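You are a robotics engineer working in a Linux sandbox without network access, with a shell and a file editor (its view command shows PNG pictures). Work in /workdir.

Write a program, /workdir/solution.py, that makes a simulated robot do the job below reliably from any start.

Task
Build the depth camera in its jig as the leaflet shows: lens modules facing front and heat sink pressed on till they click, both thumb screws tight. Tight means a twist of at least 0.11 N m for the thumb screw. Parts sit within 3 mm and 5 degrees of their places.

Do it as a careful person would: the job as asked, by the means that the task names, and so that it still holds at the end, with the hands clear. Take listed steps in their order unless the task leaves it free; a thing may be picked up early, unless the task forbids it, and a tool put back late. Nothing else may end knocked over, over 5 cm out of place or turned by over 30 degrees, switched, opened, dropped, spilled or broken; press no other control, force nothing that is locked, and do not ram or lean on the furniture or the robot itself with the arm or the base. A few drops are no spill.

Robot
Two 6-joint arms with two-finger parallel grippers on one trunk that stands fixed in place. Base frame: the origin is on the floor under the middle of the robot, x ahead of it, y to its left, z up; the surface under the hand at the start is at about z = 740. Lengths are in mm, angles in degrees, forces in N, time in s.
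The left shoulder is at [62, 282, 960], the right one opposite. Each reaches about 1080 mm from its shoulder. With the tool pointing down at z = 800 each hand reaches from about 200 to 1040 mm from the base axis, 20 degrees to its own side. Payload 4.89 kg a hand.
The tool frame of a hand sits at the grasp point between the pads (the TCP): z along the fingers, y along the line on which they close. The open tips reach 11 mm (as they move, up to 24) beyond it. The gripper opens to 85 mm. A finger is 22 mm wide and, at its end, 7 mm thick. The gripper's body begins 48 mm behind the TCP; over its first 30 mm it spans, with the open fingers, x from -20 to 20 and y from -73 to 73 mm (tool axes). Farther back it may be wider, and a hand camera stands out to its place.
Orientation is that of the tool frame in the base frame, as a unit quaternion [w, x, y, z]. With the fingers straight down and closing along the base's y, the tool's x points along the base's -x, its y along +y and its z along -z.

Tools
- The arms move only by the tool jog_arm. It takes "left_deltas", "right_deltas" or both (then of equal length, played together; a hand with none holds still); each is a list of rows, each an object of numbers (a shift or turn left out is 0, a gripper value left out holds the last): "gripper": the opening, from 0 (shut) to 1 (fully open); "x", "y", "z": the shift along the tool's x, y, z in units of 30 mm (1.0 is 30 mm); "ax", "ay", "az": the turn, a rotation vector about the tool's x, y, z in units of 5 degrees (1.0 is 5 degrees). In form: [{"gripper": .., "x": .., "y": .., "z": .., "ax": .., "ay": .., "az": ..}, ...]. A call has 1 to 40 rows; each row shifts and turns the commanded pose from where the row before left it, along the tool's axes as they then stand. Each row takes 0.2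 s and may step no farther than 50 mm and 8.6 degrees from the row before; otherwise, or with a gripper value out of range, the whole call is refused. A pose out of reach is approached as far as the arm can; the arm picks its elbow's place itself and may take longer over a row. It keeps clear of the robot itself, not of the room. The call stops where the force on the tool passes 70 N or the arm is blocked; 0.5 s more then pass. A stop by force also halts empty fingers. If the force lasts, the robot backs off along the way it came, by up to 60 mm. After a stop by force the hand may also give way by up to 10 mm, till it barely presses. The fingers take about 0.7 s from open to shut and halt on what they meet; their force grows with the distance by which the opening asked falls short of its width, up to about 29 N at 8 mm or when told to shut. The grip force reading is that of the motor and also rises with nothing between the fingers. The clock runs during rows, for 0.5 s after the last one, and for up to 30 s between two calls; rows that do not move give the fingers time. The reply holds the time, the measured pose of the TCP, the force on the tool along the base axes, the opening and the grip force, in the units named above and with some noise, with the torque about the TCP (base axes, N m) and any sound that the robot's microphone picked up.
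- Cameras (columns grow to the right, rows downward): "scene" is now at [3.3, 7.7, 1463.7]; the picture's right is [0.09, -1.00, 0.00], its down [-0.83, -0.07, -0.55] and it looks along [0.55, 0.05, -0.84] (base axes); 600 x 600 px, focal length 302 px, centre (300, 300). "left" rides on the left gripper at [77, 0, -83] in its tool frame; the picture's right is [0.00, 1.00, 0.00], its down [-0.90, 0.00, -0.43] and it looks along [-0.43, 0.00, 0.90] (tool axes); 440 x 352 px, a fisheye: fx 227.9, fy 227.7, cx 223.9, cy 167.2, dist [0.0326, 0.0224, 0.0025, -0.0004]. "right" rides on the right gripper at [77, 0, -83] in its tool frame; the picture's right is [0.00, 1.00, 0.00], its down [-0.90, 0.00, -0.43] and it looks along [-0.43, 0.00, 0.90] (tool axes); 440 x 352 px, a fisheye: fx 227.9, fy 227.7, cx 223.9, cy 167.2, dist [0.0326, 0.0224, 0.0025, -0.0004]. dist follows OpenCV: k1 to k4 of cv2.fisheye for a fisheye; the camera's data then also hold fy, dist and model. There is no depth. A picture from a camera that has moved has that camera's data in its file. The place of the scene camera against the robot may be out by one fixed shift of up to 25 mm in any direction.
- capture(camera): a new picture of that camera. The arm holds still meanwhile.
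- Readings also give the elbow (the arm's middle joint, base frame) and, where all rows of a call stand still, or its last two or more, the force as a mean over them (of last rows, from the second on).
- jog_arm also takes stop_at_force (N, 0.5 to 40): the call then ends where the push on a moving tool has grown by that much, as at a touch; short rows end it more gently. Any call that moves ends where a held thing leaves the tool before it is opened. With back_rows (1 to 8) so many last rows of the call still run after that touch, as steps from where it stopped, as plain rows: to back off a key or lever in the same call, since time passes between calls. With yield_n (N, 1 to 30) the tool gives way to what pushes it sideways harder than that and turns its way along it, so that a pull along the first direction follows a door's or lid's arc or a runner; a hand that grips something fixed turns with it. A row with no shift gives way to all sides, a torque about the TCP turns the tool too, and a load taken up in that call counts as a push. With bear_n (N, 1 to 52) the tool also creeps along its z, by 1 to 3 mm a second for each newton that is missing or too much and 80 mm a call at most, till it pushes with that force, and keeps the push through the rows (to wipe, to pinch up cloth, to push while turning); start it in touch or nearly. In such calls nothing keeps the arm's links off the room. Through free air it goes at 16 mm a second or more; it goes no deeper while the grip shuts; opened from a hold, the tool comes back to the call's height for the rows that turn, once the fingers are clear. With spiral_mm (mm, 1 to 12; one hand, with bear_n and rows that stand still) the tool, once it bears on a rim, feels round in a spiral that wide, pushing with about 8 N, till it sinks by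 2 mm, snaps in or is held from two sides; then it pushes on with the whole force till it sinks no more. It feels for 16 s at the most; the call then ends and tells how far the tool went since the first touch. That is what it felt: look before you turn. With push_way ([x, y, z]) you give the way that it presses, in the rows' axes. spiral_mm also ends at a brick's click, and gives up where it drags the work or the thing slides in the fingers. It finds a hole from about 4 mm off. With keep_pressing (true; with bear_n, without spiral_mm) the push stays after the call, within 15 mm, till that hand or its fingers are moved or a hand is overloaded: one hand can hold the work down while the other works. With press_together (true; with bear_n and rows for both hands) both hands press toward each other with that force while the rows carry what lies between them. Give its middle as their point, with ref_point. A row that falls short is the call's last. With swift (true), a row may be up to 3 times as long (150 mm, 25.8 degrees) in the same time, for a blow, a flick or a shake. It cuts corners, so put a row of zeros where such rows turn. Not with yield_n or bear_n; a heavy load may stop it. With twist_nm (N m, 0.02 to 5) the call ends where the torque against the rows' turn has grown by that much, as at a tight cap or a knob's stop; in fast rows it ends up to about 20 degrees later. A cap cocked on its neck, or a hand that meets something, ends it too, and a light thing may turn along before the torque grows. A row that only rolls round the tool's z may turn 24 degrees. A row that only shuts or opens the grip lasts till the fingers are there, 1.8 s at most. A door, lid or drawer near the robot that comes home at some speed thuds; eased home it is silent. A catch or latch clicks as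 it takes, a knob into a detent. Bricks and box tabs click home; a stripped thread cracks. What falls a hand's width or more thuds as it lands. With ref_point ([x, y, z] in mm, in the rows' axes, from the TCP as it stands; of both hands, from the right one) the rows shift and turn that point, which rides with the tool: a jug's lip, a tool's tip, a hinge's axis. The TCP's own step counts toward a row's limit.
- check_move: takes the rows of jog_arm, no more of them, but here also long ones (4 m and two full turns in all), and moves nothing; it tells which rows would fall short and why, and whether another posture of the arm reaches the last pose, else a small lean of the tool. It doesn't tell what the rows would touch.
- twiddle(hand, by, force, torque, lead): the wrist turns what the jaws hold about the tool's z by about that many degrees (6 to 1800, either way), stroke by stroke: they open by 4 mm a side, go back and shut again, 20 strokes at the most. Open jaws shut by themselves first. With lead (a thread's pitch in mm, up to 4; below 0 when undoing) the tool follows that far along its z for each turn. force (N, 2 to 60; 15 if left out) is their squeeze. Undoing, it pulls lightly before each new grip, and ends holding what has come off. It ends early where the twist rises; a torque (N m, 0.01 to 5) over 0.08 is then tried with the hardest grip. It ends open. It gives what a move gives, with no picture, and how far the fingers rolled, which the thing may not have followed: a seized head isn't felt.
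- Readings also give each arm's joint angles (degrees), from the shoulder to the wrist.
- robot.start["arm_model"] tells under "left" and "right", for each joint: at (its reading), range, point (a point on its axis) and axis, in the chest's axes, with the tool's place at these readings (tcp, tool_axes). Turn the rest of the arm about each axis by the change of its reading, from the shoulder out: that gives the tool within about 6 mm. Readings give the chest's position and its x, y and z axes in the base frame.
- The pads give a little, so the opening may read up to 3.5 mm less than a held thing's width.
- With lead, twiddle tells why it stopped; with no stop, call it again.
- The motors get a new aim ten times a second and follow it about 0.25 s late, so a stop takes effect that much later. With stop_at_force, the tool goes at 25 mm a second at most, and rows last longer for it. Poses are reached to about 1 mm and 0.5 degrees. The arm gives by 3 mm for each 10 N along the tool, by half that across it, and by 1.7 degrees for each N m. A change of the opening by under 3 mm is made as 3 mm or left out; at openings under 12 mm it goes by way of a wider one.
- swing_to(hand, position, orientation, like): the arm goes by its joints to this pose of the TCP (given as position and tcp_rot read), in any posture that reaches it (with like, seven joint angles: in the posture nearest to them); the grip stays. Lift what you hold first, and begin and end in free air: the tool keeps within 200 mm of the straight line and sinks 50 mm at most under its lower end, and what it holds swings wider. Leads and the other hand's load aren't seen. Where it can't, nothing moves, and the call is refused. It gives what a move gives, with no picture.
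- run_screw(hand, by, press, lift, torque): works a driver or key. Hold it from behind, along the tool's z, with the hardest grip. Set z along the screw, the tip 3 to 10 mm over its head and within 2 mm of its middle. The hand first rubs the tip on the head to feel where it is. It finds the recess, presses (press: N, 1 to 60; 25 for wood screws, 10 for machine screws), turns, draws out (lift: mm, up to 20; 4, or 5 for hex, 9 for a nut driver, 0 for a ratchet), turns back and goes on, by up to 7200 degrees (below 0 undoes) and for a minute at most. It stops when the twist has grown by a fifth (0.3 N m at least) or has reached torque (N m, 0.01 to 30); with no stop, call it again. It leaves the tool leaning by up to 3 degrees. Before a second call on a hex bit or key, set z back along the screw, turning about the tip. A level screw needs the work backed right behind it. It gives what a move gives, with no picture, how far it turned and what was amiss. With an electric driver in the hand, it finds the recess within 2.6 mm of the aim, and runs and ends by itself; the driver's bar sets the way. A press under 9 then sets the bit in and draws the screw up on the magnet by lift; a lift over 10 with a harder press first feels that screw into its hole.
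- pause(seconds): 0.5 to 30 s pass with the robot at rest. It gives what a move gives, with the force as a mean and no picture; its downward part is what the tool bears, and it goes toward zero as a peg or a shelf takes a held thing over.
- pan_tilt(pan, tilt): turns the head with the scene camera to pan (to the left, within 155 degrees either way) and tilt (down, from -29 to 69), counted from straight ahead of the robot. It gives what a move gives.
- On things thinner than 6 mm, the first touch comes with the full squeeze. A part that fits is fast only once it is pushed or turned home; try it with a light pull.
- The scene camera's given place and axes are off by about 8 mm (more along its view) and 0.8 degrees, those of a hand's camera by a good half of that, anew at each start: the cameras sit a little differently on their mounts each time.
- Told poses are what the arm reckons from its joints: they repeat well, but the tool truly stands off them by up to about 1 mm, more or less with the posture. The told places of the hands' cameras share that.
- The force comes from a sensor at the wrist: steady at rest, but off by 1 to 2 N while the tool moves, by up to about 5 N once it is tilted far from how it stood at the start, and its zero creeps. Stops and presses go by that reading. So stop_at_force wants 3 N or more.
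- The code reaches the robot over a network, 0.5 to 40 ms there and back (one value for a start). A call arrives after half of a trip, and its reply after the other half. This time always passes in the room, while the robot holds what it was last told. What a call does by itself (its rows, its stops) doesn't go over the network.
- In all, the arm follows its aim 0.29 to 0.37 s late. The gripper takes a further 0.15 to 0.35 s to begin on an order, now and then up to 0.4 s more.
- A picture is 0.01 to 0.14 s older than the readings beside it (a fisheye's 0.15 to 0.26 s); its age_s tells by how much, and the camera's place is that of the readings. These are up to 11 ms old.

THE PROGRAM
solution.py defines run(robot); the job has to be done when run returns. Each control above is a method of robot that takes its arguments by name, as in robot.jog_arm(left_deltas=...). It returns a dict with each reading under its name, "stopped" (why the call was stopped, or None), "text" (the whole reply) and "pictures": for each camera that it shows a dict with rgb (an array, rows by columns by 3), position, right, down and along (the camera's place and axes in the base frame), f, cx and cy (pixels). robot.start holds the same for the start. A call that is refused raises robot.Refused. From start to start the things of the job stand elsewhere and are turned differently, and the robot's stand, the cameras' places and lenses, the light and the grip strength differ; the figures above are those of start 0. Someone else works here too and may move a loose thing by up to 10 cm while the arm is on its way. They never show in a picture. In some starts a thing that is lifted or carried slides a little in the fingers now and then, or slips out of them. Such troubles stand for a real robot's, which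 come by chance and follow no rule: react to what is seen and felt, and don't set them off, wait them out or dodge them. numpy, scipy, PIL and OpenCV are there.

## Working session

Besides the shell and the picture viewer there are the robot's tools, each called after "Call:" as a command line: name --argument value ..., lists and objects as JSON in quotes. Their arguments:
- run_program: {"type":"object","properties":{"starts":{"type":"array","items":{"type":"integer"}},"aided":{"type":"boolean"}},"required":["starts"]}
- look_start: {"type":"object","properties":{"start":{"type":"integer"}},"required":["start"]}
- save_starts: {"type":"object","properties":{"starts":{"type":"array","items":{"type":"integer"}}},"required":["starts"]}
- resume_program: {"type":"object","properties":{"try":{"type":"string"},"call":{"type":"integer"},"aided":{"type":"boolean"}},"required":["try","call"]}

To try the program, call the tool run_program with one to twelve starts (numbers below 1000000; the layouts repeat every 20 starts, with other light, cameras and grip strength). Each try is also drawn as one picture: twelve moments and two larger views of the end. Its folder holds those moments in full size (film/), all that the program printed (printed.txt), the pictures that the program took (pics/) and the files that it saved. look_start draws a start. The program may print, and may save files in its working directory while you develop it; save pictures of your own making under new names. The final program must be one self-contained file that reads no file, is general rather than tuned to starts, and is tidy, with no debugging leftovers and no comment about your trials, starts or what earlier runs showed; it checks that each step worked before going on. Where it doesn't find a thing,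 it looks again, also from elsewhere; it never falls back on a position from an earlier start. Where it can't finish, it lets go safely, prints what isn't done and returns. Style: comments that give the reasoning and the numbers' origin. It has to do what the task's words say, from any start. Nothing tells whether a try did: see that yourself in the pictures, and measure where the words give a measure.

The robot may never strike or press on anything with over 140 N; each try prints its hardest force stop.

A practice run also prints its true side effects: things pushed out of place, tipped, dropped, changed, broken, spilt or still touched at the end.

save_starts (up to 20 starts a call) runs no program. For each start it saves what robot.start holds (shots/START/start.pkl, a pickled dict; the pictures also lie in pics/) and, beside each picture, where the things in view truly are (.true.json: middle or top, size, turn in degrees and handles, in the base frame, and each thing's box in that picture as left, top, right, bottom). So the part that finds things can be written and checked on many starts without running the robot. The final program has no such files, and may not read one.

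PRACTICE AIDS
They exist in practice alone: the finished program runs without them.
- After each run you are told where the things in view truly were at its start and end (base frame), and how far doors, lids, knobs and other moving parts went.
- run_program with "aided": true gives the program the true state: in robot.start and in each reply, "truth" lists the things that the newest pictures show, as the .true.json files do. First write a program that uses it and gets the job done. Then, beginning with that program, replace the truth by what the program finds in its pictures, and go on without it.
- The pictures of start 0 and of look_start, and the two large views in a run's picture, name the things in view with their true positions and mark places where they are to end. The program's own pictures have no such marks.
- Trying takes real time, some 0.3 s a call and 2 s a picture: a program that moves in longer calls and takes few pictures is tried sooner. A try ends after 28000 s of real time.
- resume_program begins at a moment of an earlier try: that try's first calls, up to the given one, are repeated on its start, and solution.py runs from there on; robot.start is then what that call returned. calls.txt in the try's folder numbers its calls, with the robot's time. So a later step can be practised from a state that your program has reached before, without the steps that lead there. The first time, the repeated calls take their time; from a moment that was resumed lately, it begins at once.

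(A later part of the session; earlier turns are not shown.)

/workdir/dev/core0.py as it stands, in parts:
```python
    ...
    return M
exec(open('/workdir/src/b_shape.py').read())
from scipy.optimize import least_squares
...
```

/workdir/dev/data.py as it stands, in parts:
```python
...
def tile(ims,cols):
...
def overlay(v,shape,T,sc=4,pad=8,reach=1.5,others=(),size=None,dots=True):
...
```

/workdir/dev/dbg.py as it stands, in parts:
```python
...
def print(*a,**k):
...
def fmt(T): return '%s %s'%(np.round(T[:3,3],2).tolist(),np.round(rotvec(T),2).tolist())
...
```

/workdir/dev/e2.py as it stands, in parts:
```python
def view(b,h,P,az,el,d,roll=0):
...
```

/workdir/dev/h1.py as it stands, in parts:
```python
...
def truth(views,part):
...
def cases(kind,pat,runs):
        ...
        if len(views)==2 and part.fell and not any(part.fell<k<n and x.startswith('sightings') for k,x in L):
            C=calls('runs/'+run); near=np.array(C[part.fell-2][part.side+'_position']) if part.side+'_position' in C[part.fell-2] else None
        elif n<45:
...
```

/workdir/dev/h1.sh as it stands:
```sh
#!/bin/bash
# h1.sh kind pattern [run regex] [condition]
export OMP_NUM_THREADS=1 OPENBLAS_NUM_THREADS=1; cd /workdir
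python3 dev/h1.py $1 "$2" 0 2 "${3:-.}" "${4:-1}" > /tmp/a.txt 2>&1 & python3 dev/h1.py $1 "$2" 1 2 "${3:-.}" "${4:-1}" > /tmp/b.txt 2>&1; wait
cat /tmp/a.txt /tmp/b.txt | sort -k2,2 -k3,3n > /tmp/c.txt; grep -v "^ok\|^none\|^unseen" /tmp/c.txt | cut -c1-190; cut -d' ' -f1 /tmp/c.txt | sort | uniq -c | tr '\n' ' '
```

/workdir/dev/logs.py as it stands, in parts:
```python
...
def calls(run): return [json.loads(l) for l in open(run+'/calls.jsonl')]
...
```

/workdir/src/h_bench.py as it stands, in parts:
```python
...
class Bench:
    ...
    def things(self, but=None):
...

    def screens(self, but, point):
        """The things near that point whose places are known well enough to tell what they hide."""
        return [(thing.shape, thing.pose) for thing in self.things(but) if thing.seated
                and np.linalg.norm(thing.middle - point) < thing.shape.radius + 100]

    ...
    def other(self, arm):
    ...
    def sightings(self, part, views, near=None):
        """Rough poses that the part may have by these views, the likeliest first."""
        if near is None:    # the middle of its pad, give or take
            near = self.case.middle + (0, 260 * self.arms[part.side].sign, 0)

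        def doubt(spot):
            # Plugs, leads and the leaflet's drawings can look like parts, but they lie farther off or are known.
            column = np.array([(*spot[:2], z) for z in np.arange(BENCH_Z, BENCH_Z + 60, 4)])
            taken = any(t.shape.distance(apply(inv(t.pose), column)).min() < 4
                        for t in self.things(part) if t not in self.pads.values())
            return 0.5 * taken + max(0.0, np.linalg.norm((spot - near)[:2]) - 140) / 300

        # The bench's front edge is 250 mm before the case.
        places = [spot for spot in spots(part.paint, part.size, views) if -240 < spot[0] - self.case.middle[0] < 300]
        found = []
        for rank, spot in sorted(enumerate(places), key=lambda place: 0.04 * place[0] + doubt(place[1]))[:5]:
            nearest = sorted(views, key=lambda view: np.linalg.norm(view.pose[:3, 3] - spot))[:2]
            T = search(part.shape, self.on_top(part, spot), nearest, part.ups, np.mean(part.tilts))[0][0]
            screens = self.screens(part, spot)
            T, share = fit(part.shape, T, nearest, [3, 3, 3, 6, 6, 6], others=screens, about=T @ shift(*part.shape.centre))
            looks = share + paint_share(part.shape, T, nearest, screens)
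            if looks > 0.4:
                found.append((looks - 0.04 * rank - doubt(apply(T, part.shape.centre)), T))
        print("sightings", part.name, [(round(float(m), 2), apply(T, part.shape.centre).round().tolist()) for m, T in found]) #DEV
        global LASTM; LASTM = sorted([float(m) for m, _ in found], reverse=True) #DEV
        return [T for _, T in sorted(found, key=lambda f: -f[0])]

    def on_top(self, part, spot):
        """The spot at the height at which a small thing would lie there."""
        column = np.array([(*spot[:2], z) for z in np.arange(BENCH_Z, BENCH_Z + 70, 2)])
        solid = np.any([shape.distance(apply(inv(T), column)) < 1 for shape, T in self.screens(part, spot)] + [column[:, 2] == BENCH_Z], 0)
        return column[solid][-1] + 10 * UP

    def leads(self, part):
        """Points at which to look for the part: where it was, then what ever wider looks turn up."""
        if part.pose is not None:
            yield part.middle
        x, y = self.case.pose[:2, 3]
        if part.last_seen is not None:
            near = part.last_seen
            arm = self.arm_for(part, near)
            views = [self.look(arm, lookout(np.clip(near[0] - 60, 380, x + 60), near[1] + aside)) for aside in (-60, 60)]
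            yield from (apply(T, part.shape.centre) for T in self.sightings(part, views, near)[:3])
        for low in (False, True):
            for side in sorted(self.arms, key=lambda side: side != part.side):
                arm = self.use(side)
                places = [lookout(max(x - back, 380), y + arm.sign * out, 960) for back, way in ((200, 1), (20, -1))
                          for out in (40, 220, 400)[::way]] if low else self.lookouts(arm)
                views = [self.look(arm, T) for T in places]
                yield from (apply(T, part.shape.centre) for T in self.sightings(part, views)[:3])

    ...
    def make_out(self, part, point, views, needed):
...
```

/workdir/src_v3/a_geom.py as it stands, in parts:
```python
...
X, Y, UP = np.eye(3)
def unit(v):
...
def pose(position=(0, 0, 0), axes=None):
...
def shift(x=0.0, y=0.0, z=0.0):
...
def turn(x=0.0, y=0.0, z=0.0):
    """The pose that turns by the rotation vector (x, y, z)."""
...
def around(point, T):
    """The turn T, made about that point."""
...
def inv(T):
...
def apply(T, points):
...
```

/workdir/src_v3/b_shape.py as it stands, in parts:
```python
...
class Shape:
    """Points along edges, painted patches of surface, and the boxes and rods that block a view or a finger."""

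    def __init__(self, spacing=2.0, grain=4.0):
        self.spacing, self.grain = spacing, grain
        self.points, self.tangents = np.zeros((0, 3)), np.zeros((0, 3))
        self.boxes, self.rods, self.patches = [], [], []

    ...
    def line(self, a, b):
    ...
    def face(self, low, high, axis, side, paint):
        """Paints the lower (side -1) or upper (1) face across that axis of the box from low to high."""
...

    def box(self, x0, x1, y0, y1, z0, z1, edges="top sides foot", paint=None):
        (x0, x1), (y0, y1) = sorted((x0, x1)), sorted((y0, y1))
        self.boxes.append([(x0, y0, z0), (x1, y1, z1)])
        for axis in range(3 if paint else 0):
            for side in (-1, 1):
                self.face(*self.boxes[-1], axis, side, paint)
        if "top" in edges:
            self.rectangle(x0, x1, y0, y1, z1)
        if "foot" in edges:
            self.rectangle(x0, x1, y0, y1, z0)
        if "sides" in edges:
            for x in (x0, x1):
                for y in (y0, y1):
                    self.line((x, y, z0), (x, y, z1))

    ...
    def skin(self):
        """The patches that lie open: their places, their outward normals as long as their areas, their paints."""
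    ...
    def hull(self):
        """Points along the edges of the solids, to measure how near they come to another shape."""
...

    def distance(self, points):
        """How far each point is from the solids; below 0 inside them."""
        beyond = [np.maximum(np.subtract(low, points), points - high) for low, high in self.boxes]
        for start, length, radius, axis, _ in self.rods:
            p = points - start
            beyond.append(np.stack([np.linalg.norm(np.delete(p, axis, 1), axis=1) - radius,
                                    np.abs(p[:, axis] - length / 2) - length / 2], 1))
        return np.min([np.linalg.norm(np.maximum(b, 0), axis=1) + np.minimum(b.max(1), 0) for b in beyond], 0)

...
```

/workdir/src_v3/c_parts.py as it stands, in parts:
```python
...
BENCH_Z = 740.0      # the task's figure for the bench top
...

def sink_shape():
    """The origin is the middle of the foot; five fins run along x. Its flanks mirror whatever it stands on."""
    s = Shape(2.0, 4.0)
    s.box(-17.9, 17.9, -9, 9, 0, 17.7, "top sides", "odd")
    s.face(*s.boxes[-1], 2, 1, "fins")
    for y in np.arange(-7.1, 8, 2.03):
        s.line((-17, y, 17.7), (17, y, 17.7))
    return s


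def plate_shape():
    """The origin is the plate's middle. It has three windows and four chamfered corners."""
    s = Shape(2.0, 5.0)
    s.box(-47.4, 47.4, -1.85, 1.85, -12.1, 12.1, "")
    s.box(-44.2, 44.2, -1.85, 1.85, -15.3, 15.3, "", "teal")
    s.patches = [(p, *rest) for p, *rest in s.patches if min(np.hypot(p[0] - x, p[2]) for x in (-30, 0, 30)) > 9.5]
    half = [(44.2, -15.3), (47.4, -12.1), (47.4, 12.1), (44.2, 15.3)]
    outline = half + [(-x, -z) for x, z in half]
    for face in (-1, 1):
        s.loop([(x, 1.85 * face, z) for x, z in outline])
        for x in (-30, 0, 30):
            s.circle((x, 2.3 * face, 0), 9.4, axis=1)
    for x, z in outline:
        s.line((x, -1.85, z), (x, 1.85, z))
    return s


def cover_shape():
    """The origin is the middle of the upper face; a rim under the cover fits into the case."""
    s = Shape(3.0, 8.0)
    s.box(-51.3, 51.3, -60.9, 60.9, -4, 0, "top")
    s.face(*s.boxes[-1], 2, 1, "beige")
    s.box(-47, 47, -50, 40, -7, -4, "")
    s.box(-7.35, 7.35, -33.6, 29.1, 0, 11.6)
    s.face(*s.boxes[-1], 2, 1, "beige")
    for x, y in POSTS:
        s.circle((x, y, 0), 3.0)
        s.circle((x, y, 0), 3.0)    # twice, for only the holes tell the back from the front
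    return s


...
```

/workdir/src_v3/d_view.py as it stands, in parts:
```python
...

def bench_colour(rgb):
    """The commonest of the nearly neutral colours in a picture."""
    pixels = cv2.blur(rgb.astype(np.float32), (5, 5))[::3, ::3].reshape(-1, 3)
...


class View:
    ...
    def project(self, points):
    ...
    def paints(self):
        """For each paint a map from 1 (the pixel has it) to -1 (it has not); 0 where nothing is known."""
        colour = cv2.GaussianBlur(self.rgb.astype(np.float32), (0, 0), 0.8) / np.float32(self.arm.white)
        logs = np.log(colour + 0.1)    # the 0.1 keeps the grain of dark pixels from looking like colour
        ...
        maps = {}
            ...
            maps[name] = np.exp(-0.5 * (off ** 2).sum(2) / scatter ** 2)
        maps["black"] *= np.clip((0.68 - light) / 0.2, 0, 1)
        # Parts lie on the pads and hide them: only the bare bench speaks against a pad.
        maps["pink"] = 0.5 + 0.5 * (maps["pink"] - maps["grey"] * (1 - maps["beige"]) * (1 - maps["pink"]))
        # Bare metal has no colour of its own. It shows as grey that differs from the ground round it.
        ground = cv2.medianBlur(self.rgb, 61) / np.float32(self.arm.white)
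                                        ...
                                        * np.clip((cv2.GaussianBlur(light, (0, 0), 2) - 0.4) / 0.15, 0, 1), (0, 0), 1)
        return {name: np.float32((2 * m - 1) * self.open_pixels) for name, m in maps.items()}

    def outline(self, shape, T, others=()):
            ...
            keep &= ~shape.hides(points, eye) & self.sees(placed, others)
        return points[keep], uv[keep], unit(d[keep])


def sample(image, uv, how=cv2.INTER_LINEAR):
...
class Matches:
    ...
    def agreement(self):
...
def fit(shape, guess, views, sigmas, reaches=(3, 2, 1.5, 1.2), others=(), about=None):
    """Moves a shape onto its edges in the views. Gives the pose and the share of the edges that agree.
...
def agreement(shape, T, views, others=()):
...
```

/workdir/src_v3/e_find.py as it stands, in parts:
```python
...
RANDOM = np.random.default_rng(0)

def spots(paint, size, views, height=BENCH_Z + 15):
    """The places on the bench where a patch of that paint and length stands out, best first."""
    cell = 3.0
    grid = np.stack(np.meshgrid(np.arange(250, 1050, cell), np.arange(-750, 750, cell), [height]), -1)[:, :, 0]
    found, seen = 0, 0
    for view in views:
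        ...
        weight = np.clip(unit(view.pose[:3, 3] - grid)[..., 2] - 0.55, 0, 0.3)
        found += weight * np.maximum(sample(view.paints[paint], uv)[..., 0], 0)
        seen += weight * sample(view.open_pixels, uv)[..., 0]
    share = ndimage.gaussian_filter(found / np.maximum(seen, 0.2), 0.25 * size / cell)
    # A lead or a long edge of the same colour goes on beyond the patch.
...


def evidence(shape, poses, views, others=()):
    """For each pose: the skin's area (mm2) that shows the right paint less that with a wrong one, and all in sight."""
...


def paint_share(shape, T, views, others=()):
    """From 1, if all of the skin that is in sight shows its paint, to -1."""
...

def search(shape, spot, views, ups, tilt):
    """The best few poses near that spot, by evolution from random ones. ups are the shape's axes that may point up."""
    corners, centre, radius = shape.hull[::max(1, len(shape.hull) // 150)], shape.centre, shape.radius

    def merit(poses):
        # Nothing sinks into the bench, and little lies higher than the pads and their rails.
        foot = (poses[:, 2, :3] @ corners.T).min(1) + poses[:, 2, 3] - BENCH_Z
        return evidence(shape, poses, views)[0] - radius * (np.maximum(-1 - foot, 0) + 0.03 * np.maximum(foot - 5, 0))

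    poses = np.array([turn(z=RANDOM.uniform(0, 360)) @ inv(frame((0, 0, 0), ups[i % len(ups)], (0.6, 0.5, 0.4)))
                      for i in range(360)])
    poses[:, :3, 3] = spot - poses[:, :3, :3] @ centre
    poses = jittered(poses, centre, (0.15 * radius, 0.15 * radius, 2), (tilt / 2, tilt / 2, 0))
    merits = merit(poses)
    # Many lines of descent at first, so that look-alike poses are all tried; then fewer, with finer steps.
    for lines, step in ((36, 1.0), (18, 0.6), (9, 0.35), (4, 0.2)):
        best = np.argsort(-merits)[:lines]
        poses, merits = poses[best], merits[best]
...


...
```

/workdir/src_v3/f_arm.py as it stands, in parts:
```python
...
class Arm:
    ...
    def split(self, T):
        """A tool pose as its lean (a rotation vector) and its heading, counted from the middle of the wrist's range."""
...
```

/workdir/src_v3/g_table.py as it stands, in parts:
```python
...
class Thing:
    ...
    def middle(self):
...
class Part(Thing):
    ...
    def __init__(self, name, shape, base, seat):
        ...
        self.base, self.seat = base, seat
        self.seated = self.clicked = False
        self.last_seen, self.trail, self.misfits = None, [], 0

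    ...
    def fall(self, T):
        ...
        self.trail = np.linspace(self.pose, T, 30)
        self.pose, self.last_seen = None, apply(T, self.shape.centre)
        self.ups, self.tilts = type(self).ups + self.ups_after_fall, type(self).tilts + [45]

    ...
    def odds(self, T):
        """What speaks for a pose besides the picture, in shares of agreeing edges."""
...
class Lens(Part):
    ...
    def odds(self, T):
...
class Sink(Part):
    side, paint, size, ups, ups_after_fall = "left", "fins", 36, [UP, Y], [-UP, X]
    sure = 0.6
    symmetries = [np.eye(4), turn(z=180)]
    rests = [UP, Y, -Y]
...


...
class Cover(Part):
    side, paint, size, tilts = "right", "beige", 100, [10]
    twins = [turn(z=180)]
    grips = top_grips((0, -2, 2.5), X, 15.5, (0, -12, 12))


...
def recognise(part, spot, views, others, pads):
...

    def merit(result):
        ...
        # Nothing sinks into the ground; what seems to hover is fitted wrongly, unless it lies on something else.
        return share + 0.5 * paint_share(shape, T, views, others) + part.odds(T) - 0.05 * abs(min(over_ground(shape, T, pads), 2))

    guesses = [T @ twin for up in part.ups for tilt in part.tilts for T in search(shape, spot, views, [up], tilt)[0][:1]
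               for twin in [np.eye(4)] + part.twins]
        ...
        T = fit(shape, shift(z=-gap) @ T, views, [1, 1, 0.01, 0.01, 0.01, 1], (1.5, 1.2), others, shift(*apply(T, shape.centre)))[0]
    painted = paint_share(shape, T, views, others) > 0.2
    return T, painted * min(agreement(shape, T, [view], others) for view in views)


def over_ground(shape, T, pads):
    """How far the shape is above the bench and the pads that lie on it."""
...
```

View /workdir/v/a.png

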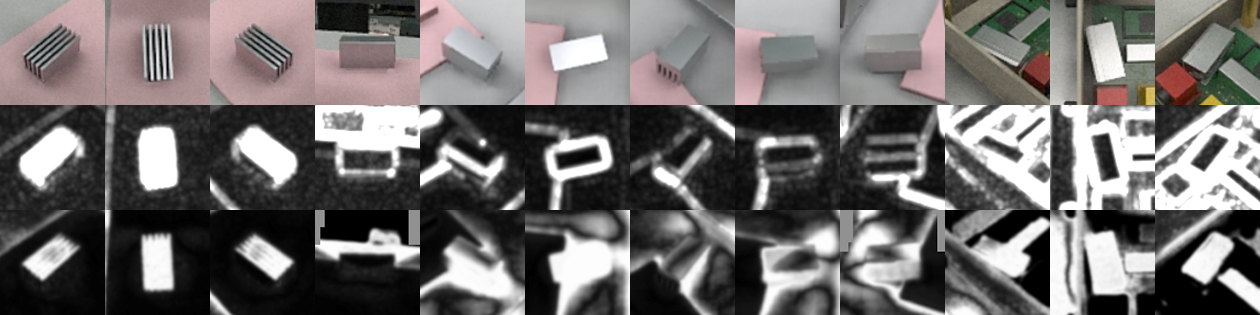

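```bash
cd /workdir && cat > dev/ed.py <<'E'
def sub(f,a,b,n=1):
    f='/workdir/src/'+f; s=open(f).read(); assert a in s,(f,a); open(f,'w').write(s.replace(a,b,n))
def between(f,a,b,new):
    f='/workdir/src/'+f; s=open(f).read(); i=s.index(a); j=s.index(b,i); open(f,'w').write(s[:i]+new+s[j:])
E
python3 - <<'E'
exec(open('/workdir/dev/ed.py').read())
sub('b_shape.py','''    def __init__(self, spacing=2.0, grain=4.0):
        self.spacing, self.grain = spacing, grain
''','''    def __init__(self, spacing=2.0, grain=4.0, mirrors=False):
        self.spacing, self.grain, self.mirrors = spacing, grain, mirrors
''')
sub('b_shape.py','''    def distance(self, points):''','''    def height(self, points):
        """The top of the upright solids over each point."""
        xy = points[..., :2]
        return np.max([np.where(((xy > low[:2]) & (xy < high[:2])).all(-1), high[2], -np.inf) for low, high in self.boxes]
                      + [np.where(np.linalg.norm(xy - start[:2], axis=-1) < radius, start[2] + length, -np.inf)
                         for start, length, radius, axis, _ in self.rods if axis == 2], 0)

    def distance(self, points):''')
between('c_parts.py','def sink_shape():','def plate_shape():','''def sink_shape():
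    """The origin is the middle of the foot; five fins run along x. Bare metal has no colour: edges are its paint."""
    s = Shape(2.0, 4.0, mirrors=True)
    s.box(-17.9, 17.9, -9, 9, 0, 17.7)
    for axis, paints in enumerate([("edge", "edge"), ("plain", "plain"), ("plain", "fins")]):
        normal = np.eye(3)[axis]
        for side, corner, paint in zip((-1, 1), s.boxes[0], paints):
            s.patches += [(p, side * 5 * normal, "edge") for p in s.points if p[axis] == corner[axis]]
            s.face(*(s.boxes[0] + np.outer((3, -3), 1 - normal)), axis, side, paint)
    for y in np.arange(-7.1, 8, 2.03):
        s.line((-17, y, 17.7), (17, y, 17.7))
        for x in (-17.9, 17.9):
            s.line((x, y, 5), (x, y, 17.7))
    return s


''')
between('d_view.py','        # Bare metal has no colour of its own.','        return {name: np.float32','''        # Bare metal shows as grey that differs from the ground round it; the heat sink also by its edges and fins.
        ground = cv2.medianBlur(self.rgb, 61) / np.float32(self.arm.white)
        odd = ramp(np.linalg.norm(colour - ground, axis=2), 0, 0.3)
        ripple = np.sqrt(blur(((logs - blur(logs, 1.6)) ** 2).mean(2), 1.3))
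        ripple -= np.percentile(ripple, 25)    # the picture's grain
        ribbed, grey = ramp(ripple, 0.02, 0.05), maps["grey"] * ramp(blur(light, 2), 0.4, 0.55)
        maps["steel"] = maps["grey"] * odd * ramp(light, 0.3, 0.45)
        maps["metal"] = blur(grey * np.maximum(odd, ramp(ripple, 0, 0.08)), 1)
        maps["edge"] = ramp(ripple, 0.002, 0.02)
        maps["fins"] = ribbed * (0.5 + 0.5 * maps["metal"])
        maps["plain"] = (1 - ribbed) * (0.5 + 0.5 * maps["metal"])
''')
sub('d_view.py','''        colour = cv2.GaussianBlur(self.rgb.astype(np.float32), (0, 0), 0.8) / np.float32(self.arm.white)''','''        colour = blur(self.rgb.astype(np.float32), 0.8) / np.float32(self.arm.white)''')
sub('d_view.py','''np.clip((0.68 - light) / 0.2, 0, 1)''','''ramp(light, 0.68, 0.48)''')
sub('d_view.py','''def bench_colour(rgb):''','''def blur(image, sigma):
    return cv2.GaussianBlur(image, (0, 0), sigma)


def ramp(values, zero, one):
    return np.clip((values - zero) / (one - zero), 0, 1)


def bench_colour(rgb):''')
sub('d_view.py','''        return points[keep], uv[keep], unit(d[keep])''','''        if shape.mirrors:    # it melts into what it stands on
            keep &= placed[:, 2] > placed[:, 2].min() + 2.5
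        return points[keep], uv[keep], unit(d[keep])''')
sub('g_table.py','''    side, paint, size, ups, ups_after_fall = "left", "fins", 36, [UP, Y], [-UP, X]
    sure = 0.6
''','''    side, paint, size, ups, ups_after_fall = "left", "metal", 36, [UP, Y], [-UP, X]
    twins = [around((0, 0, 8.85), turn(x=roll)) for roll in (90, 180, 270)]
''')
E
time dev/h1.sh rec "heat sink"; grep "^ok" /tmp/c.txt | cut -c4-150 | awk '{print $NF,$(NF-3),$(NF-1),$5}' | tr '\n' ';'; echo; grep ^none /tmp/c.txt | awk '{print $(NF-3)"/"$(NF-1)}' | tr '\n' ' '
```

```text
Still running in the background as job /tmp/bash_jobs.1000/fe288c27da09 (pid 7324).
```

```bash
cat /tmp/bash_jobs.1000/fe288c27da09/stdout | tail -30
```

```text
LOW 016_start41 170 heat sink - true [636, 357, 754] tilt 0/0 d [0.8, 0.6, -0.2] sure 0.03 paint 0.25 7s
FALSE 020_start55 498 heat sink [745.0, -19.0, 778.0] sure 0.59 paint 0.84 14s
WRONG 020_start56 280 heat sink F true [713, 86, 772] tilt 0/0 d [1.5, 1.1, -6.0] sure 0.69 paint 0.72 15s
MISS 020_start60 288 heat sink F true [709, 149, 752] tilt 91/170 d [-0.9, -0.2, -0.1] sure 0.48 paint 0.62 19s
LOW 020_start60 363 heat sink F true [709, 149, 752] tilt 172/170 d [-1.1, 0.5, 0.5] sure 0.48 paint 0.81 17s
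LOW 020_start60 376 heat sink F true [709, 149, 752] tilt 169/170 d [-0.5, 0.2, 0.0] sure 0.44 paint 0.65 18s
FALSE 020_start60 414 heat sink [876.0, 4.0, 754.0] sure 0.40 paint 0.28 12s
LOW 020_start60 460 heat sink F true [709, 149, 752] tilt 171/170 d [-1.0, 0.6, 0.6] sure 0.49 paint 0.83 18s
MISS 020_start60 520 heat sink F true [709, 149, 752] tilt 97/170 d [-2.9, 0.1, 1.3] sure 0.38 paint 0.75 18s
MISS 020_start60 543 heat sink F true [709, 149, 752] tilt 97/170 d [-2.8, 0.2, 1.5] sure 0.40 paint 0.77 18s
      2 FALSE       4 LOW       3 MISS       1 WRONG      45 none      38 ok 7s 0.81 0.81 -;7s 0.78 0.81 -;7s 0.78 0.81 -;7s 0.85 0.83 -;7s 0.77 0.81 -;9s 0.83 0.78 -;8s 0.83 0.83 -;7s 0.77 0.81 -;7s 0.79 0.82 -;7s 0.77 0.80 -;7s 0.82 0.81 -;6s 0.71 0.79 -;7s 0.66 0.78 -;7s 0.74 0.82 -;7s 0.77 0.78 -;18s 0.59 0.81 F;18s 0.55 0.81 F;8s 0.61 0.82 -;7s 0.81 0.73 -;7s 0.60 0.55 -;12s 0.61 0.68 F;12s 0.61 0.67 F;12s 0.62 0.69 F;12s 0.63 0.68 F;12s 0.71 0.71 F;11s 0.59 0.69 F;11s 0.62 0.70 F;8s 0.75 0.82 -;7s 0.85 0.80 -;7s 0.74 0.80 -;18s 0.81 0.80 F;7s 0.81 0.81 -;8s 0.83 0.82 -;12s 0.82 0.80 F;7s 0.81 0.81 -;7s 0.80 0.81 -;7s 0.66 0.81 -;7s 0.82 0.81 -;
0.00/-0.36 0.00/-0.03 0.15/0.23 0.27/0.57 0.27/0.42 0.32/0.60 0.35/0.47 0.35/0.57 0.27/0.60 0.30/0.48 0.00/-0.07 0.32/0.48 0.00/0.01 0.00/-0.09 0.40/0.51 0.00/-0.05 0.00/-0.16 0.00/-0.12 0.00/0.10 0.29/0.57 0.00/-0.10 0.23/0.41 0.00/-0.11 0.14/0.46 0.26/0.35 0.11/0.29 0.24/0.26 0.00/-0.35 0.29/0.38 0.19/0.34 0.14/0.30 0.00/0.13 0.00/0.06 0.10/0.57 0.34/0.48 0.27/0.54 0.13/0.58 0.12/0.52 0.00/0.06 0.00/-0.06 0.34/0.39 0.00/0.48 0.21/0.26 0.20/0.53 0.33/0.39 
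```

```bash
cd /workdir && python3 - <<'E'
exec(open('/workdir/dev/ed.py').read())
sub('e_find.py','''def spots(paint, size, views, height=BENCH_Z + 15):
    """The places on the bench where a patch of that paint and length stands out, best first."""
    cell = 3.0
    grid = np.stack(np.meshgrid(np.arange(250, 1050, cell), np.arange(-750, 750, cell), [height]), -1)[:, :, 0]
''','''def ground(points, others):
    """The height of the others (upright shapes with their poses), or else of the bench, at each point."""
    heights = np.full(points.shape[:-1], BENCH_Z)
    for shape, T in others:
        near = np.linalg.norm((points - T[:3, 3])[..., :2], axis=-1) < shape.radius + 10
        heights[near] = np.maximum(heights[near], shape.height(apply(inv(T), points[near])) + T[2, 3])
    return heights


def spots(paint, size, views, others=()):
    """The places on the bench where a patch of that paint and length stands out, best first."""
    cell = 3.0
    grid = np.stack(np.meshgrid(np.arange(250, 1050, cell), np.arange(-750, 750, cell), [0]), -1)[:, :, 0]
    grid[..., 2] = ground(grid, others) + 12    # most parts show at about that height
''')
sub('e_find.py','def search(shape, spot, views, ups, tilt):','def search(shape, spot, views, ups, tilt, others=()):')
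sub('e_find.py','''    merits = merit(poses)
    # Many''','''    for T in poses[:180 if others else 0]:    # half of them start at rest on whatever is there
        points = apply(T, shape.hull)
        T[2, 3] -= (points[:, 2] - ground(points, others)).min()
    merits = merit(poses)
    # Many''')
sub('g_table.py','search(shape, spot, views, [up], tilt)[0][:1]','search(shape, spot, views, [up], tilt, others)[0][:1]')
sub('g_table.py','''    twins = [around((0, 0, 8.85), turn(x=roll)) for roll in (90, 180, 270)]
''','''    twins = [around((0, 0, 8.85), turn(x=roll)) for roll in (90, 180, 270)]
    sure = 0.45
''')
sub('g_table.py','''    painted = paint_share(shape, T, views, others) > 0.2
    return T, painted * min(''','''    # What is fitted into the body of a known thing is that thing.
    free = all(other.distance(apply(inv(place) @ T, [shape.centre]))[0] > 0 for other, place in others)
    return T, (free and paint_share(shape, T, views, others) > 0.2) * min(''')
between('h_bench.py','        def doubt(spot):','        print("sightings"','''        known = [thing for thing in self.things(part) if thing not in self.pads.values()]

        def doubt(spot):
            # Plugs, leads, the leaflets' drawings and other parts can look like this one,
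            # but they lie far off, or behind the case, or are known. A part that fell may lie on a known one.
            column = np.array([(*spot[:2], z) for z in np.arange(BENCH_Z, BENCH_Z + 60, 4)])
            taken = any(thing.shape.distance(apply(inv(thing.pose), column)).min() < 4 for thing in known)
            return (taken * (0.1 if part.fallen else 0.5) + 0.6 * ramp(spot[0] - self.case.middle[0], 110, 200)
                    + max(0.0, np.linalg.norm((spot - near)[:2]) - (60 if part.fallen else 140)) / 300)

        # The bench's front edge is 250 mm before the case.
        places = [spot for spot in spots(part.paint, part.size, views, self.screens(part))
                  if -240 < spot[0] - self.case.middle[0] < 260]
        found = []
        for rank, spot in sorted(enumerate(places), key=lambda place: 0.04 * place[0] + doubt(place[1]))[:6]:
            nearest = sorted(views, key=lambda view: np.linalg.norm(view.pose[:3, 3] - spot))[:2]
            screens = self.screens(part, spot)
            T = search(part.shape, spot, nearest, part.ups, np.mean(part.tilts), screens)[0][0]
            T, share = fit(part.shape, T, nearest, [3, 3, 3, 6, 6, 6], others=screens, about=T @ shift(*part.shape.centre))
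            looks = share + paint_share(part.shape, T, nearest, screens)
            if looks > 0.4:
                found.append((looks - 0.04 * rank - doubt(apply(T, part.shape.centre)), T))
''')
between('h_bench.py','    def on_top(self','    def leads(','')
sub('h_bench.py','''    def screens(self, but, point):
        """The things near that point whose places are known well enough to tell what they hide."""
        return [(thing.shape, thing.pose) for thing in self.things(but) if thing.seated
                and np.linalg.norm(thing.middle - point) < thing.shape.radius + 100]''','''    def screens(self, but, point=None):
        """The things (near that point) whose places are known well enough to tell what they hide or bear."""
        return [(thing.shape, thing.pose) for thing in self.things(but) if thing.seated
                and (point is None or np.linalg.norm(thing.middle - point) < thing.shape.radius + 100)]''')
sub('g_table.py','self.seated = self.clicked = False','self.seated = self.clicked = self.fallen = False')
sub('g_table.py','''        self.pose, self.last_seen = None, apply(T, self.shape.centre)''','''        self.pose, self.last_seen, self.fallen = None, apply(T, self.shape.centre), True''')
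E
time dev/h1.sh rec "heat sink|cover" "020_start5[56]|020_start63" "part.fell"; grep "^ok" /tmp/c.txt | cut -c4-150
```

```text
FALSE 020_start55 400 heat sink [919.0, 207.0, 759.0] sure 0.40 paint 0.49 10s
FALSE 020_start55 424 heat sink [672.0, -4.0, 759.0] sure 0.37 paint 0.83 12s
FALSE 020_start55 498 heat sink [745.0, -19.0, 778.0] sure 0.53 paint 0.91 14s
FALSE 020_start55 522 heat sink [908.0, -26.0, 756.0] sure 0.43 paint 0.30 10s
MISS 020_start56 463 cover F true [691, 19, 789] tilt 0/29 d [6.6, 5.4, -37.7] sure 0.14 paint 0.81 7s
MISS 020_start56 476 cover F true [691, 19, 789] tilt 0/29 d [3.3, 12.1, -37.7] sure 0.00 paint 0.85 9s
MISS 020_start56 491 cover F true [691, 19, 789] tilt 0/29 d [-2.1, 4.2, -39.9] sure 0.00 paint 0.92 9s
MISS 020_start56 523 cover F true [691, 19, 789] tilt 0/29 d [8.1, 8.2, -35.1] sure 0.13 paint 0.91 9s
MISS 020_start56 546 cover F true [691, 19, 789] tilt 0/29 d [-1.5, 4.2, -37.7] sure 0.16 paint 0.90 8s
MISS 020_start63 357 cover F true [541, -107, 773] tilt 0/31 d [1.1, 9.7, -20.5] sure 0.21 paint 0.88 9s
MISS 020_start63 384 cover F true [541, -107, 773] tilt 0/31 d [0.7, 9.8, -21.0] sure 0.24 paint 0.88 9s
MISS 020_start63 397 cover F true [541, -107, 773] tilt 22/31 d [0.8, 5.0, -9.4] sure 0.25 paint 0.91 5s
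      4 FALSE       8 MISS      10 none       8 ok 020_start55 295 heat sink F true [605, 280, 754] tilt 90/90 d [-0.3, -0.5, 0.0] sure 0.61 paint 0.68 12s
020_start55 308 heat sink F true [605, 280, 754] tilt 90/90 d [-0.4, -0.5, 0.0] sure 0.61 paint 0.67 11s
020_start55 321 heat sink F true [605, 280, 754] tilt 90/90 d [-0.4, -0.7, 0.0] sure 0.63 paint 0.69 12s
020_start55 334 heat sink F true [605, 280, 754] tilt 90/90 d [-0.4, -0.5, 0.0] sure 0.63 paint 0.68 11s
020_start55 347 heat sink F true [605, 280, 754] tilt 90/90 d [-0.3, -0.3, 0.0] sure 0.71 paint 0.71 11s
020_start55 378 heat sink F true [605, 280, 754] tilt 90/90 d [-0.4, -0.7, 0.0] sure 0.59 paint 0.69 12s
020_start55 454 heat sink F true [605, 280, 754] tilt 88/90 d [-0.6, 0.0, 0.6] sure 0.62 paint 0.69 10s
020_start56 280 heat sink F true [713, 86, 772] tilt 0/0 d [0.6, 0.5, -0.6] sure 0.77 paint 0.67 15s
real	4m6.539s
user	4m59.065s
sys	0m2.333s
```

```bash
cd /workdir && python3 - <<'E'
exec(open('/workdir/dev/ed.py').read())
sub('e_find.py','''def evidence(shape, poses, views, others=()):''','''def evidence(shape, poses, views, others=(), buried=False):''')
sub('e_find.py','''uv)[..., 0]
        net, whole =''','''uv)[..., 0]
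        values = np.where(buried, -1, values)
        net, whole =''')
between('e_find.py','''    corners, centre, radius = shape.hull''','''    poses = np.array([turn(z=RANDOM''','''    corners, centre, radius = shape.hull[::max(1, len(shape.hull) // 150)], shape.centre, shape.radius
    span = np.arange(-radius - 50, radius + 50, 2.0)
    floor = np.float32(ground(spot + np.stack(np.meshgrid(span, span, [0]), -1)[:, :, 0], others))

    def over_floor(poses, points):
        placed = points @ poses[:, :3, :3].transpose(0, 2, 1) + poses[:, None, :3, 3]
        return placed[..., 2] - sample(floor, (placed[..., :2] - spot[:2] - span[0]) / 2, cv2.INTER_NEAREST)[..., 0]

    def merit(poses):
        # Nothing sinks into the bench, and little lies higher than the pads and their rails.
        foot = (poses[:, 2, :3] @ corners.T).min(1) + poses[:, 2, 3] - BENCH_Z
        net = evidence(shape, poses, views, buried=bool(others) and over_floor(poses, shape.skin[0]) < -2)[0]
        return net - radius * (np.maximum(-1 - foot, 0) + 0.03 * np.maximum(foot - 5, 0))

''')
between('e_find.py','''    for T in poses[:180 if others''','''    merits = merit(poses)''','''    if others:    # half of them start at rest on whatever is there
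        poses[:180, 2, 3] -= over_floor(poses[:180], shape.hull).min(1)
''')
E
time dev/h1.sh rec "cover" "020_start5[6]|020_start63" "part.fell"; grep "^ok" /tmp/c.txt | cut -c4-150; python3 dev/r3.py 020_start55 488 498 745 -19 778 60 300
```

```text
LOW 020_start56 463 cover F true [691, 19, 789] tilt 29/29 d [0.3, 1.0, -1.4] sure 0.39 paint 0.90 5s
LOW 020_start56 546 cover F true [691, 19, 789] tilt 29/29 d [0.0, 0.8, -1.1] sure 0.46 paint 0.90 5s
LOW 020_start63 357 cover F true [541, -107, 773] tilt 31/31 d [0.5, 0.9, -0.7] sure 0.47 paint 0.88 5s
MISS 020_start63 384 cover F true [541, -107, 773] tilt 26/31 d [0.3, 3.7, -7.9] sure 0.18 paint 0.88 5s
      3 LOW       1 MISS       2 none       4 ok 020_start56 476 cover F true [691, 19, 789] tilt 29/29 d [0.1, 1.2, -0.0] sure 0.63 paint 0.88 5s
020_start56 491 cover F true [691, 19, 789] tilt 29/29 d [0.0, 1.4, 0.1] sure 0.62 paint 0.90 5s
020_start56 523 cover F true [691, 19, 789] tilt 29/29 d [0.6, 0.7, -0.9] sure 0.58 paint 0.90 5s
020_start63 397 cover F true [541, -107, 773] tilt 31/31 d [0.1, 1.1, -0.7] sure 0.51 paint 0.90 5s
4
real	0m31.018s
user	0m50.903s
sys	0m1.044s
```

View /workdir/v/a.png

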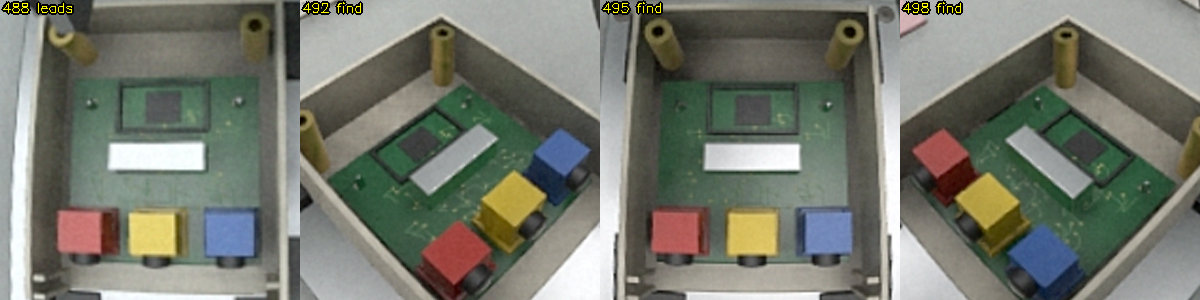

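```bash
cd /workdir && python3 - <<'E'
exec(open('/workdir/dev/ed.py').read())
sub('b_shape.py','''    def box(self, x0''','''    def border(self, axis, side, width):
        """Paints the drawn edges of that face of the last box as such, with the weight of a strip so wide."""
        normal = side * width * self.spacing * np.eye(3)[axis]
        self.patches += [(p, normal, "edge") for p in self.points if p[axis] == self.boxes[-1][side > 0][axis]]

    def box(self, x0''')
between('c_parts.py','''        normal = np.eye(3)[axis]
        for side, corner''','''    for y in np.arange(-7.1''','''        for side, paint in zip((-1, 1), paints):
            s.border(axis, side, 2.5)
            s.face(*(s.boxes[0] + np.outer((3, -3), 1 - np.eye(3)[axis])), axis, side, paint)
''')
sub('c_parts.py','''    s.face(*s.boxes[-1], 2, 1, "beige")
    s.box(-47, 47''','''    s.face(*s.boxes[-1], 2, 1, "beige")
    s.border(2, 1, 6)    # the case is of the same beige
    s.box(-47, 47''')
sub('g_table.py','''    # What is fitted into the body of a known thing is that thing.
    free = all(other.distance(apply(inv(place) @ T, [shape.centre]))[0] > 0 for other, place in others)
    return T, (free and paint_share(shape, T, views, others) > 0.2) * min(''','''    possible = overlap(shape, T, others) < 2.5 and paint_share(shape, T, views, others) > 0.2
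    return T, possible * min(''')
sub('g_table.py','''        return share + 0.5 * paint_share(shape, T, views, others) + part.odds(T) - 0.05 * abs(min(over_ground(shape, T, pads), 2))''',
'''        amiss = abs(min(over_ground(shape, T, pads), 2)) + max(overlap(shape, T, others), 1)
        return share + 0.5 * paint_share(shape, T, views, others) + part.odds(T) - 0.05 * amiss''')
sub('g_table.py','''def over_ground(''','''def overlap(shape, T, others):
    """How deep the edges of the others reach into the shape."""
    return max([-shape.distance(apply(inv(T) @ place, other.hull)).min() for other, place in others], default=0.0)


def over_ground(''')
sub('g_table.py','''    twins = [turn(z=180)]
''','''    twins = [turn(z=180)]
    sure = 0.36
''')
E
time dev/h1.sh rec "cover|sink" "020_start5[56]|020_start63" "part.fell and (n>390 or 'cover' in part.name)"; grep "^ok" /tmp/c.txt | cut -c4-150
```

```text
FALSE 020_start55 498 heat sink [745.0, -19.0, 778.0] sure 0.50 paint 0.85 11s
FALSE 020_start55 522 heat sink [908.0, -26.0, 756.0] sure 0.43 paint 0.30 10s
      2 FALSE       9 none       9 ok 020_start55 454 heat sink F true [605, 280, 754] tilt 88/90 d [-0.6, 0.0, 0.6] sure 0.62 paint 0.70 11s
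020_start56 463 cover F true [691, 19, 789] tilt 29/29 d [0.3, 1.0, -1.4] sure 0.39 paint 0.86 5s
020_start56 476 cover F true [691, 19, 789] tilt 29/29 d [0.1, 1.2, -0.0] sure 0.63 paint 0.86 6s
020_start56 491 cover F true [691, 19, 789] tilt 29/29 d [0.0, 1.4, 0.1] sure 0.62 paint 0.86 6s
020_start56 523 cover F true [691, 19, 789] tilt 29/29 d [0.6, 0.7, -1.0] sure 0.58 paint 0.86 6s
020_start56 546 cover F true [691, 19, 789] tilt 29/29 d [0.1, 0.8, -1.0] sure 0.47 paint 0.85 6s
020_start63 357 cover F true [541, -107, 773] tilt 31/31 d [0.5, 0.9, -0.7] sure 0.47 paint 0.82 6s
020_start63 384 cover F true [541, -107, 773] tilt 31/31 d [0.5, 0.8, -0.7] sure 0.47 paint 0.82 5s
020_start63 397 cover F true [541, -107, 773] tilt 31/31 d [0.1, 1.1, -0.7] sure 0.51 paint 0.83 5s
real	2m18.508s
user	2m49.330s
sys	0m1.394s
```

```bash
cd /workdir && cat > dev/h2.py <<'E'
# h2.py run part call: overlay of the recognition
sys_argv=__import__('sys').argv; A=sys_argv[1:]; sys_argv[0]='x'
exec(open('/workdir/dev/h1.py').read())
for run,n,b,part,views,point,V,L in cases('rec',A[1],[A[0]]):
    if n!=int(A[2]): continue
    part.pose=None; b.make_out(part,point,views,-1); S=b.screens(part,point)
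    for m,s,T in sorted(LAST,key=lambda r:-r[0])[:5]: print('%.2f %.2f'%(m,s),fmt(T),'overlap %.1f'%overlap(part.shape,T,S),[round(float(agreement(part.shape,T,[v],S)),2) for v in views])
    cv2.imwrite('v/a.png',tile([overlay(v,part.shape,LASTT,pad=25,others=S,size=400) for v in views],3))
E
python3 dev/h2.py 020_start55 sink 498
```

```text
make_out heat sink [745. -19. 778.] -> [739.23, -16.51, 751.48] [58.25, 54.47, 79.11] tilt 72 sure 0.00
0.85 0.71 [739.23, -16.51, 751.48] [58.25, 54.47, 79.11] overlap 3.8 [0.51, 0.75, 0.56]
0.80 0.67 [744.71, -22.59, 747.15] [0.01, -0.0, 90.04] overlap 4.6 [0.71, 0.55, 0.45]
0.69 0.53 [763.48, -19.73, 784.54] [0.21, -117.77, -0.25] overlap 0.4 [0.73, 0.08, 0.37]
0.51 0.55 [746.31, -19.42, 752.1] [-1.43, -13.08, 91.8] overlap 6.7 [0.55, 0.44, 0.54]
0.50 0.38 [752.89, -12.87, 784.34] [48.91, -93.14, 93.77] overlap -1.1 [0.49, 0.34, 0.32]
```

```bash
cd /workdir && python3 - <<'E'
exec(open('/workdir/dev/ed.py').read())
sub('g_table.py','''    possible = overlap(shape, T, others) < 2.5 and''','''    # A screw in its tube and the plate in its holder are buried by up to a quarter.
    possible = buried_share(shape, T, others) < 0.35 and''')
sub('g_table.py','''        amiss = abs(min(over_ground(shape, T, pads), 2)) + max(overlap(shape, T, others), 1)
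        return share + 0.5 * paint_share(shape, T, views, others) + part.odds(T) - 0.05 * amiss''','''        amiss = 0.05 * abs(min(over_ground(shape, T, pads), 2)) + max(buried_share(shape, T, others) - 0.25, 0)
        return share + 0.5 * paint_share(shape, T, views, others) + part.odds(T) - amiss''')
between('g_table.py','def overlap(','def over_ground(','''def buried_share(shape, T, others):
    points = apply(T, shape.skin[0])
    return np.mean(points[:, 2] < ground(points, others) - 2)


''')
E
sed -i "s/'overlap %.1f'%overlap(/'buried %.2f'%buried_share(/" dev/h2.py; python3 dev/h2.py 020_start55 sink 498;  time dev/h1.sh see "." "020_" "part.fell"
```

```text
make_out heat sink [745. -19. 778.] -> [763.48, -19.73, 784.54] [0.21, -117.77, -0.25] tilt 118 sure 0.08
0.74 0.53 [763.48, -19.73, 784.54] [0.21, -117.77, -0.25] buried 0.00 [0.73, 0.08, 0.37]
0.65 0.47 [750.2, -19.94, 773.06] [-85.04, 1.54, -156.5] buried 0.05 [0.38, 0.16, 0.71]
0.60 0.75 [736.2, -16.87, 754.8] [69.36, 69.16, 69.16] buried 0.76 [0.55, 0.65, 0.63]
0.54 0.37 [753.58, -27.1, 783.55] [-50.62, -94.88, -92.58] buried 0.00 [0.38, 0.33, 0.36]
0.53 0.59 [736.35, -16.77, 755.46] [68.87, 65.71, 74.03] buried 0.66 [0.54, 0.54, 0.52]
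LATE 020_start54 252 heat sink F 2 near [[643, 64, 769]] cx 645 [(1.01, 108), (0.98, 96), (0.86, 8), (0.81, 81), (0.31, 111), (0.3, 59)] 3s
MISS 020_start54 285 heat sink F 2  [[643, 64, 769]] cx 645 [(0.63, 78), (0.45, 78), (0.44, 47), (0.34, 32), (0.24, 100)] 3s
LATE 020_start54 359 heat sink F 6  [[643, 64, 769]] cx 645 [(0.36, 41), (0.35, 9), (-0.07, 90), (-0.08, 447), (-0.25, 158)] 3s
MISS 020_start55 405 heat sink F 2  [[605, 280, 754]] cx 745 [(0.49, 333), (0.45, 320), (0.35, 276), (0.31, 422), (0.3, 362), (-0.43, 172)] 3s
MISS 020_start55 488 heat sink F 6  [[605, 280, 754]] cx 745 [(0.46, 262), (0.28, 275), (0.18, 353), (0.17, 286), (0.09, 340), (-0.28, 200)] 3s
MISS 020_start56 271 heat sink F 2 near [[713, 86, 772]] cx 695 [(1.58, 15), (1.0, 94), (0.74, 150), (0.69, 66), (0.68, 92), (0.68, 77)] 3s
LATE 020_start57 279 heat sink F 2 near [[567, 213, 754]] cx 596 [(1.1, 148), (1.09, 3), (0.96, 71), (0.88, 199), (0.77, 93), (0.6, 209)] 3s
LATE 020_start60 279 heat sink F 2 near [[709, 149, 752]] cx 695 [(1.2, 121), (0.95, 191), (0.87, 2), (0.85, 185), (0.72, 115), (0.7, 35)] 3s
MISS 020_start60 321 heat sink F 2  [[709, 149, 752]] cx 695 [(0.66, 82), (0.57, 104), (0.16, 367), (-0.01, 180), (-0.05, 251)] 3s
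MISS 020_start60 380 heat sink F 2  [[709, 149, 752]] cx 695 [(0.6, 137), (0.58, 118), (0.56, 106), (0.54, 364), (0.52, 62)] 3s
LATE 020_start60 418 heat sink F 2  [[709, 149, 752]] cx 695 [(0.6, 104), (0.59, 81), (0.29, 1), (0.23, 373), (-0.03, 180)] 3s
LATE 020_start60 808 left thumb screw F 2  [[864, 49, 751], [921, -419, 749]] cx 695 [(-0.0, 242), (-0.08, 8), (-0.44, 127)] 2s
LATE 020_start63 486 left thumb screw F 2  [[494, -361, 763], [593, 20, 797]] cx 545 [(0.76, 25), (0.61, 10), (0.41, 2), (-0.51, 99)] 2s
LATE 020_start63 538 left thumb screw F 2  [[494, -361, 763], [593, 20, 797]] cx 545 [(0.76, 26), (0.68, 12), (0.1, 6), (-0.31, 104)] 2s
      8 LATE       6 MISS      77 ok 
real	1m46.476s
user	3m4.647s
sys	0m3.326s
```

```bash
cd /workdir && python3 - <<'E'
exec(open('/workdir/dev/ed.py').read())
sub('h_bench.py','''            if looks > 0.4:''','''            if looks > 0.4 and buried_share(part.shape, T, screens) < 0.35:''')
E
cat > dev/h3.py <<'E'
# h3.py run part call ...: sightings drawn
sys_argv=__import__('sys').argv; A=sys_argv[1:]; sys_argv[0]='x'
exec(open('/workdir/dev/h1.py').read()); ims=[]
for spec in A:
  r,p,c=spec.split(':')
  for run,n,b,part,views,point,V,L in cases('see',p,[r]):
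    if n!=int(c): continue
    C=calls('runs/'+run); near=np.array(C[part.fell-2][part.side+'_position']) if not any(part.fell<k<n and x.startswith('sightings') for k,x in L) else None
    part.pose=None; S=b.sightings(part,views,near); tr=min(truth(views,part),key=lambda t:np.linalg.norm(t['centre']-b.case.middle))['centre']
    for v in sorted(views,key=lambda v:np.linalg.norm(v.pose[:3,3]-tr))[:2]:
        im=v.rgb[...,::-1].copy(); im=cv2.resize(im,None,fx=2,fy=2,interpolation=cv2.INTER_CUBIC)[::-1,::-1].copy()
        for i,T in enumerate(S):
            q=v.size*2-1-2*v.project(apply(T,part.shape.hull))-.5
            cv2.polylines(im,[cv2.convexHull(q.round().astype(np.int32))],True,(0,255,255),1); cv2.putText(im,str(i),tuple(q.max(0).astype(int)),0,.5,(0,0,255),2)
        c0=np.clip(v.size*2-2*v.project(np.array([tr]))[0],[210,180],[670,524]).astype(int); ims.append(im[c0[1]-180:c0[1]+180,c0[0]-210:c0[0]+210])
cv2.imwrite('v/a.png',tile(ims,4))
E
python3 dev/h3.py 020_start54:sink:252 020_start60:sink:279 020_start63:screw:486 020_start57:sink:279 020_start60:sink:380 020_start55:sink:488
```

```text
sightings heat sink [(1.0, [651.0, -30.0, 793.0]), (1.01, [571.0, -18.0, 763.0]), (0.87, [641.0, 57.0, 771.0]), (0.82, [564.0, 77.0, 760.0]), (0.12, [682.0, 98.0, 764.0]), (0.3, [694.0, -34.0, 761.0])]
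sightings heat sink [(1.2, [695.0, 30.0, 774.0]), (0.79, [715.0, 117.0, 747.0]), (0.94, [622.0, -21.0, 760.0]), (0.85, [677.0, -29.0, 792.0]), (0.72, [616.0, 82.0, 760.0]), (0.87, [708.0, 150.0, 750.0])]
sightings left thumb screw [(1.03, [491.0, -378.0, 754.0]), (0.81, [493.0, -365.0, 772.0]), (0.4, [594.0, 21.0, 796.0]), (-0.44, [596.0, -80.0, 764.0]), (-0.53, [503.0, 39.0, 763.0])]
sightings heat sink [(1.1, [504.0, 79.0, 760.0]), (0.97, [575.0, 142.0, 760.0]), (0.74, [527.0, 12.0, 763.0]), (0.74, [618.0, 27.0, 784.0]), (0.77, [525.0, 130.0, 760.0]), (1.1, [566.0, 213.0, 758.0])]
sightings heat sink [(0.61, [620.0, 93.0, 759.0]), (0.53, [600.0, 497.0, 756.0]), (0.6, [693.0, 33.0, 771.0]), (0.6, [621.0, 44.0, 758.0])]
sightings heat sink [(0.46, [673.0, 27.0, 765.0]), (0.09, [754.0, -26.0, 786.0]), (0.25, [674.0, 2.0, 762.0]), (0.2, [734.0, 41.0, 756.0]), (-0.37, [711.0, 141.0, 759.0]), (0.09, [821.0, 10.0, 757.0])]
```

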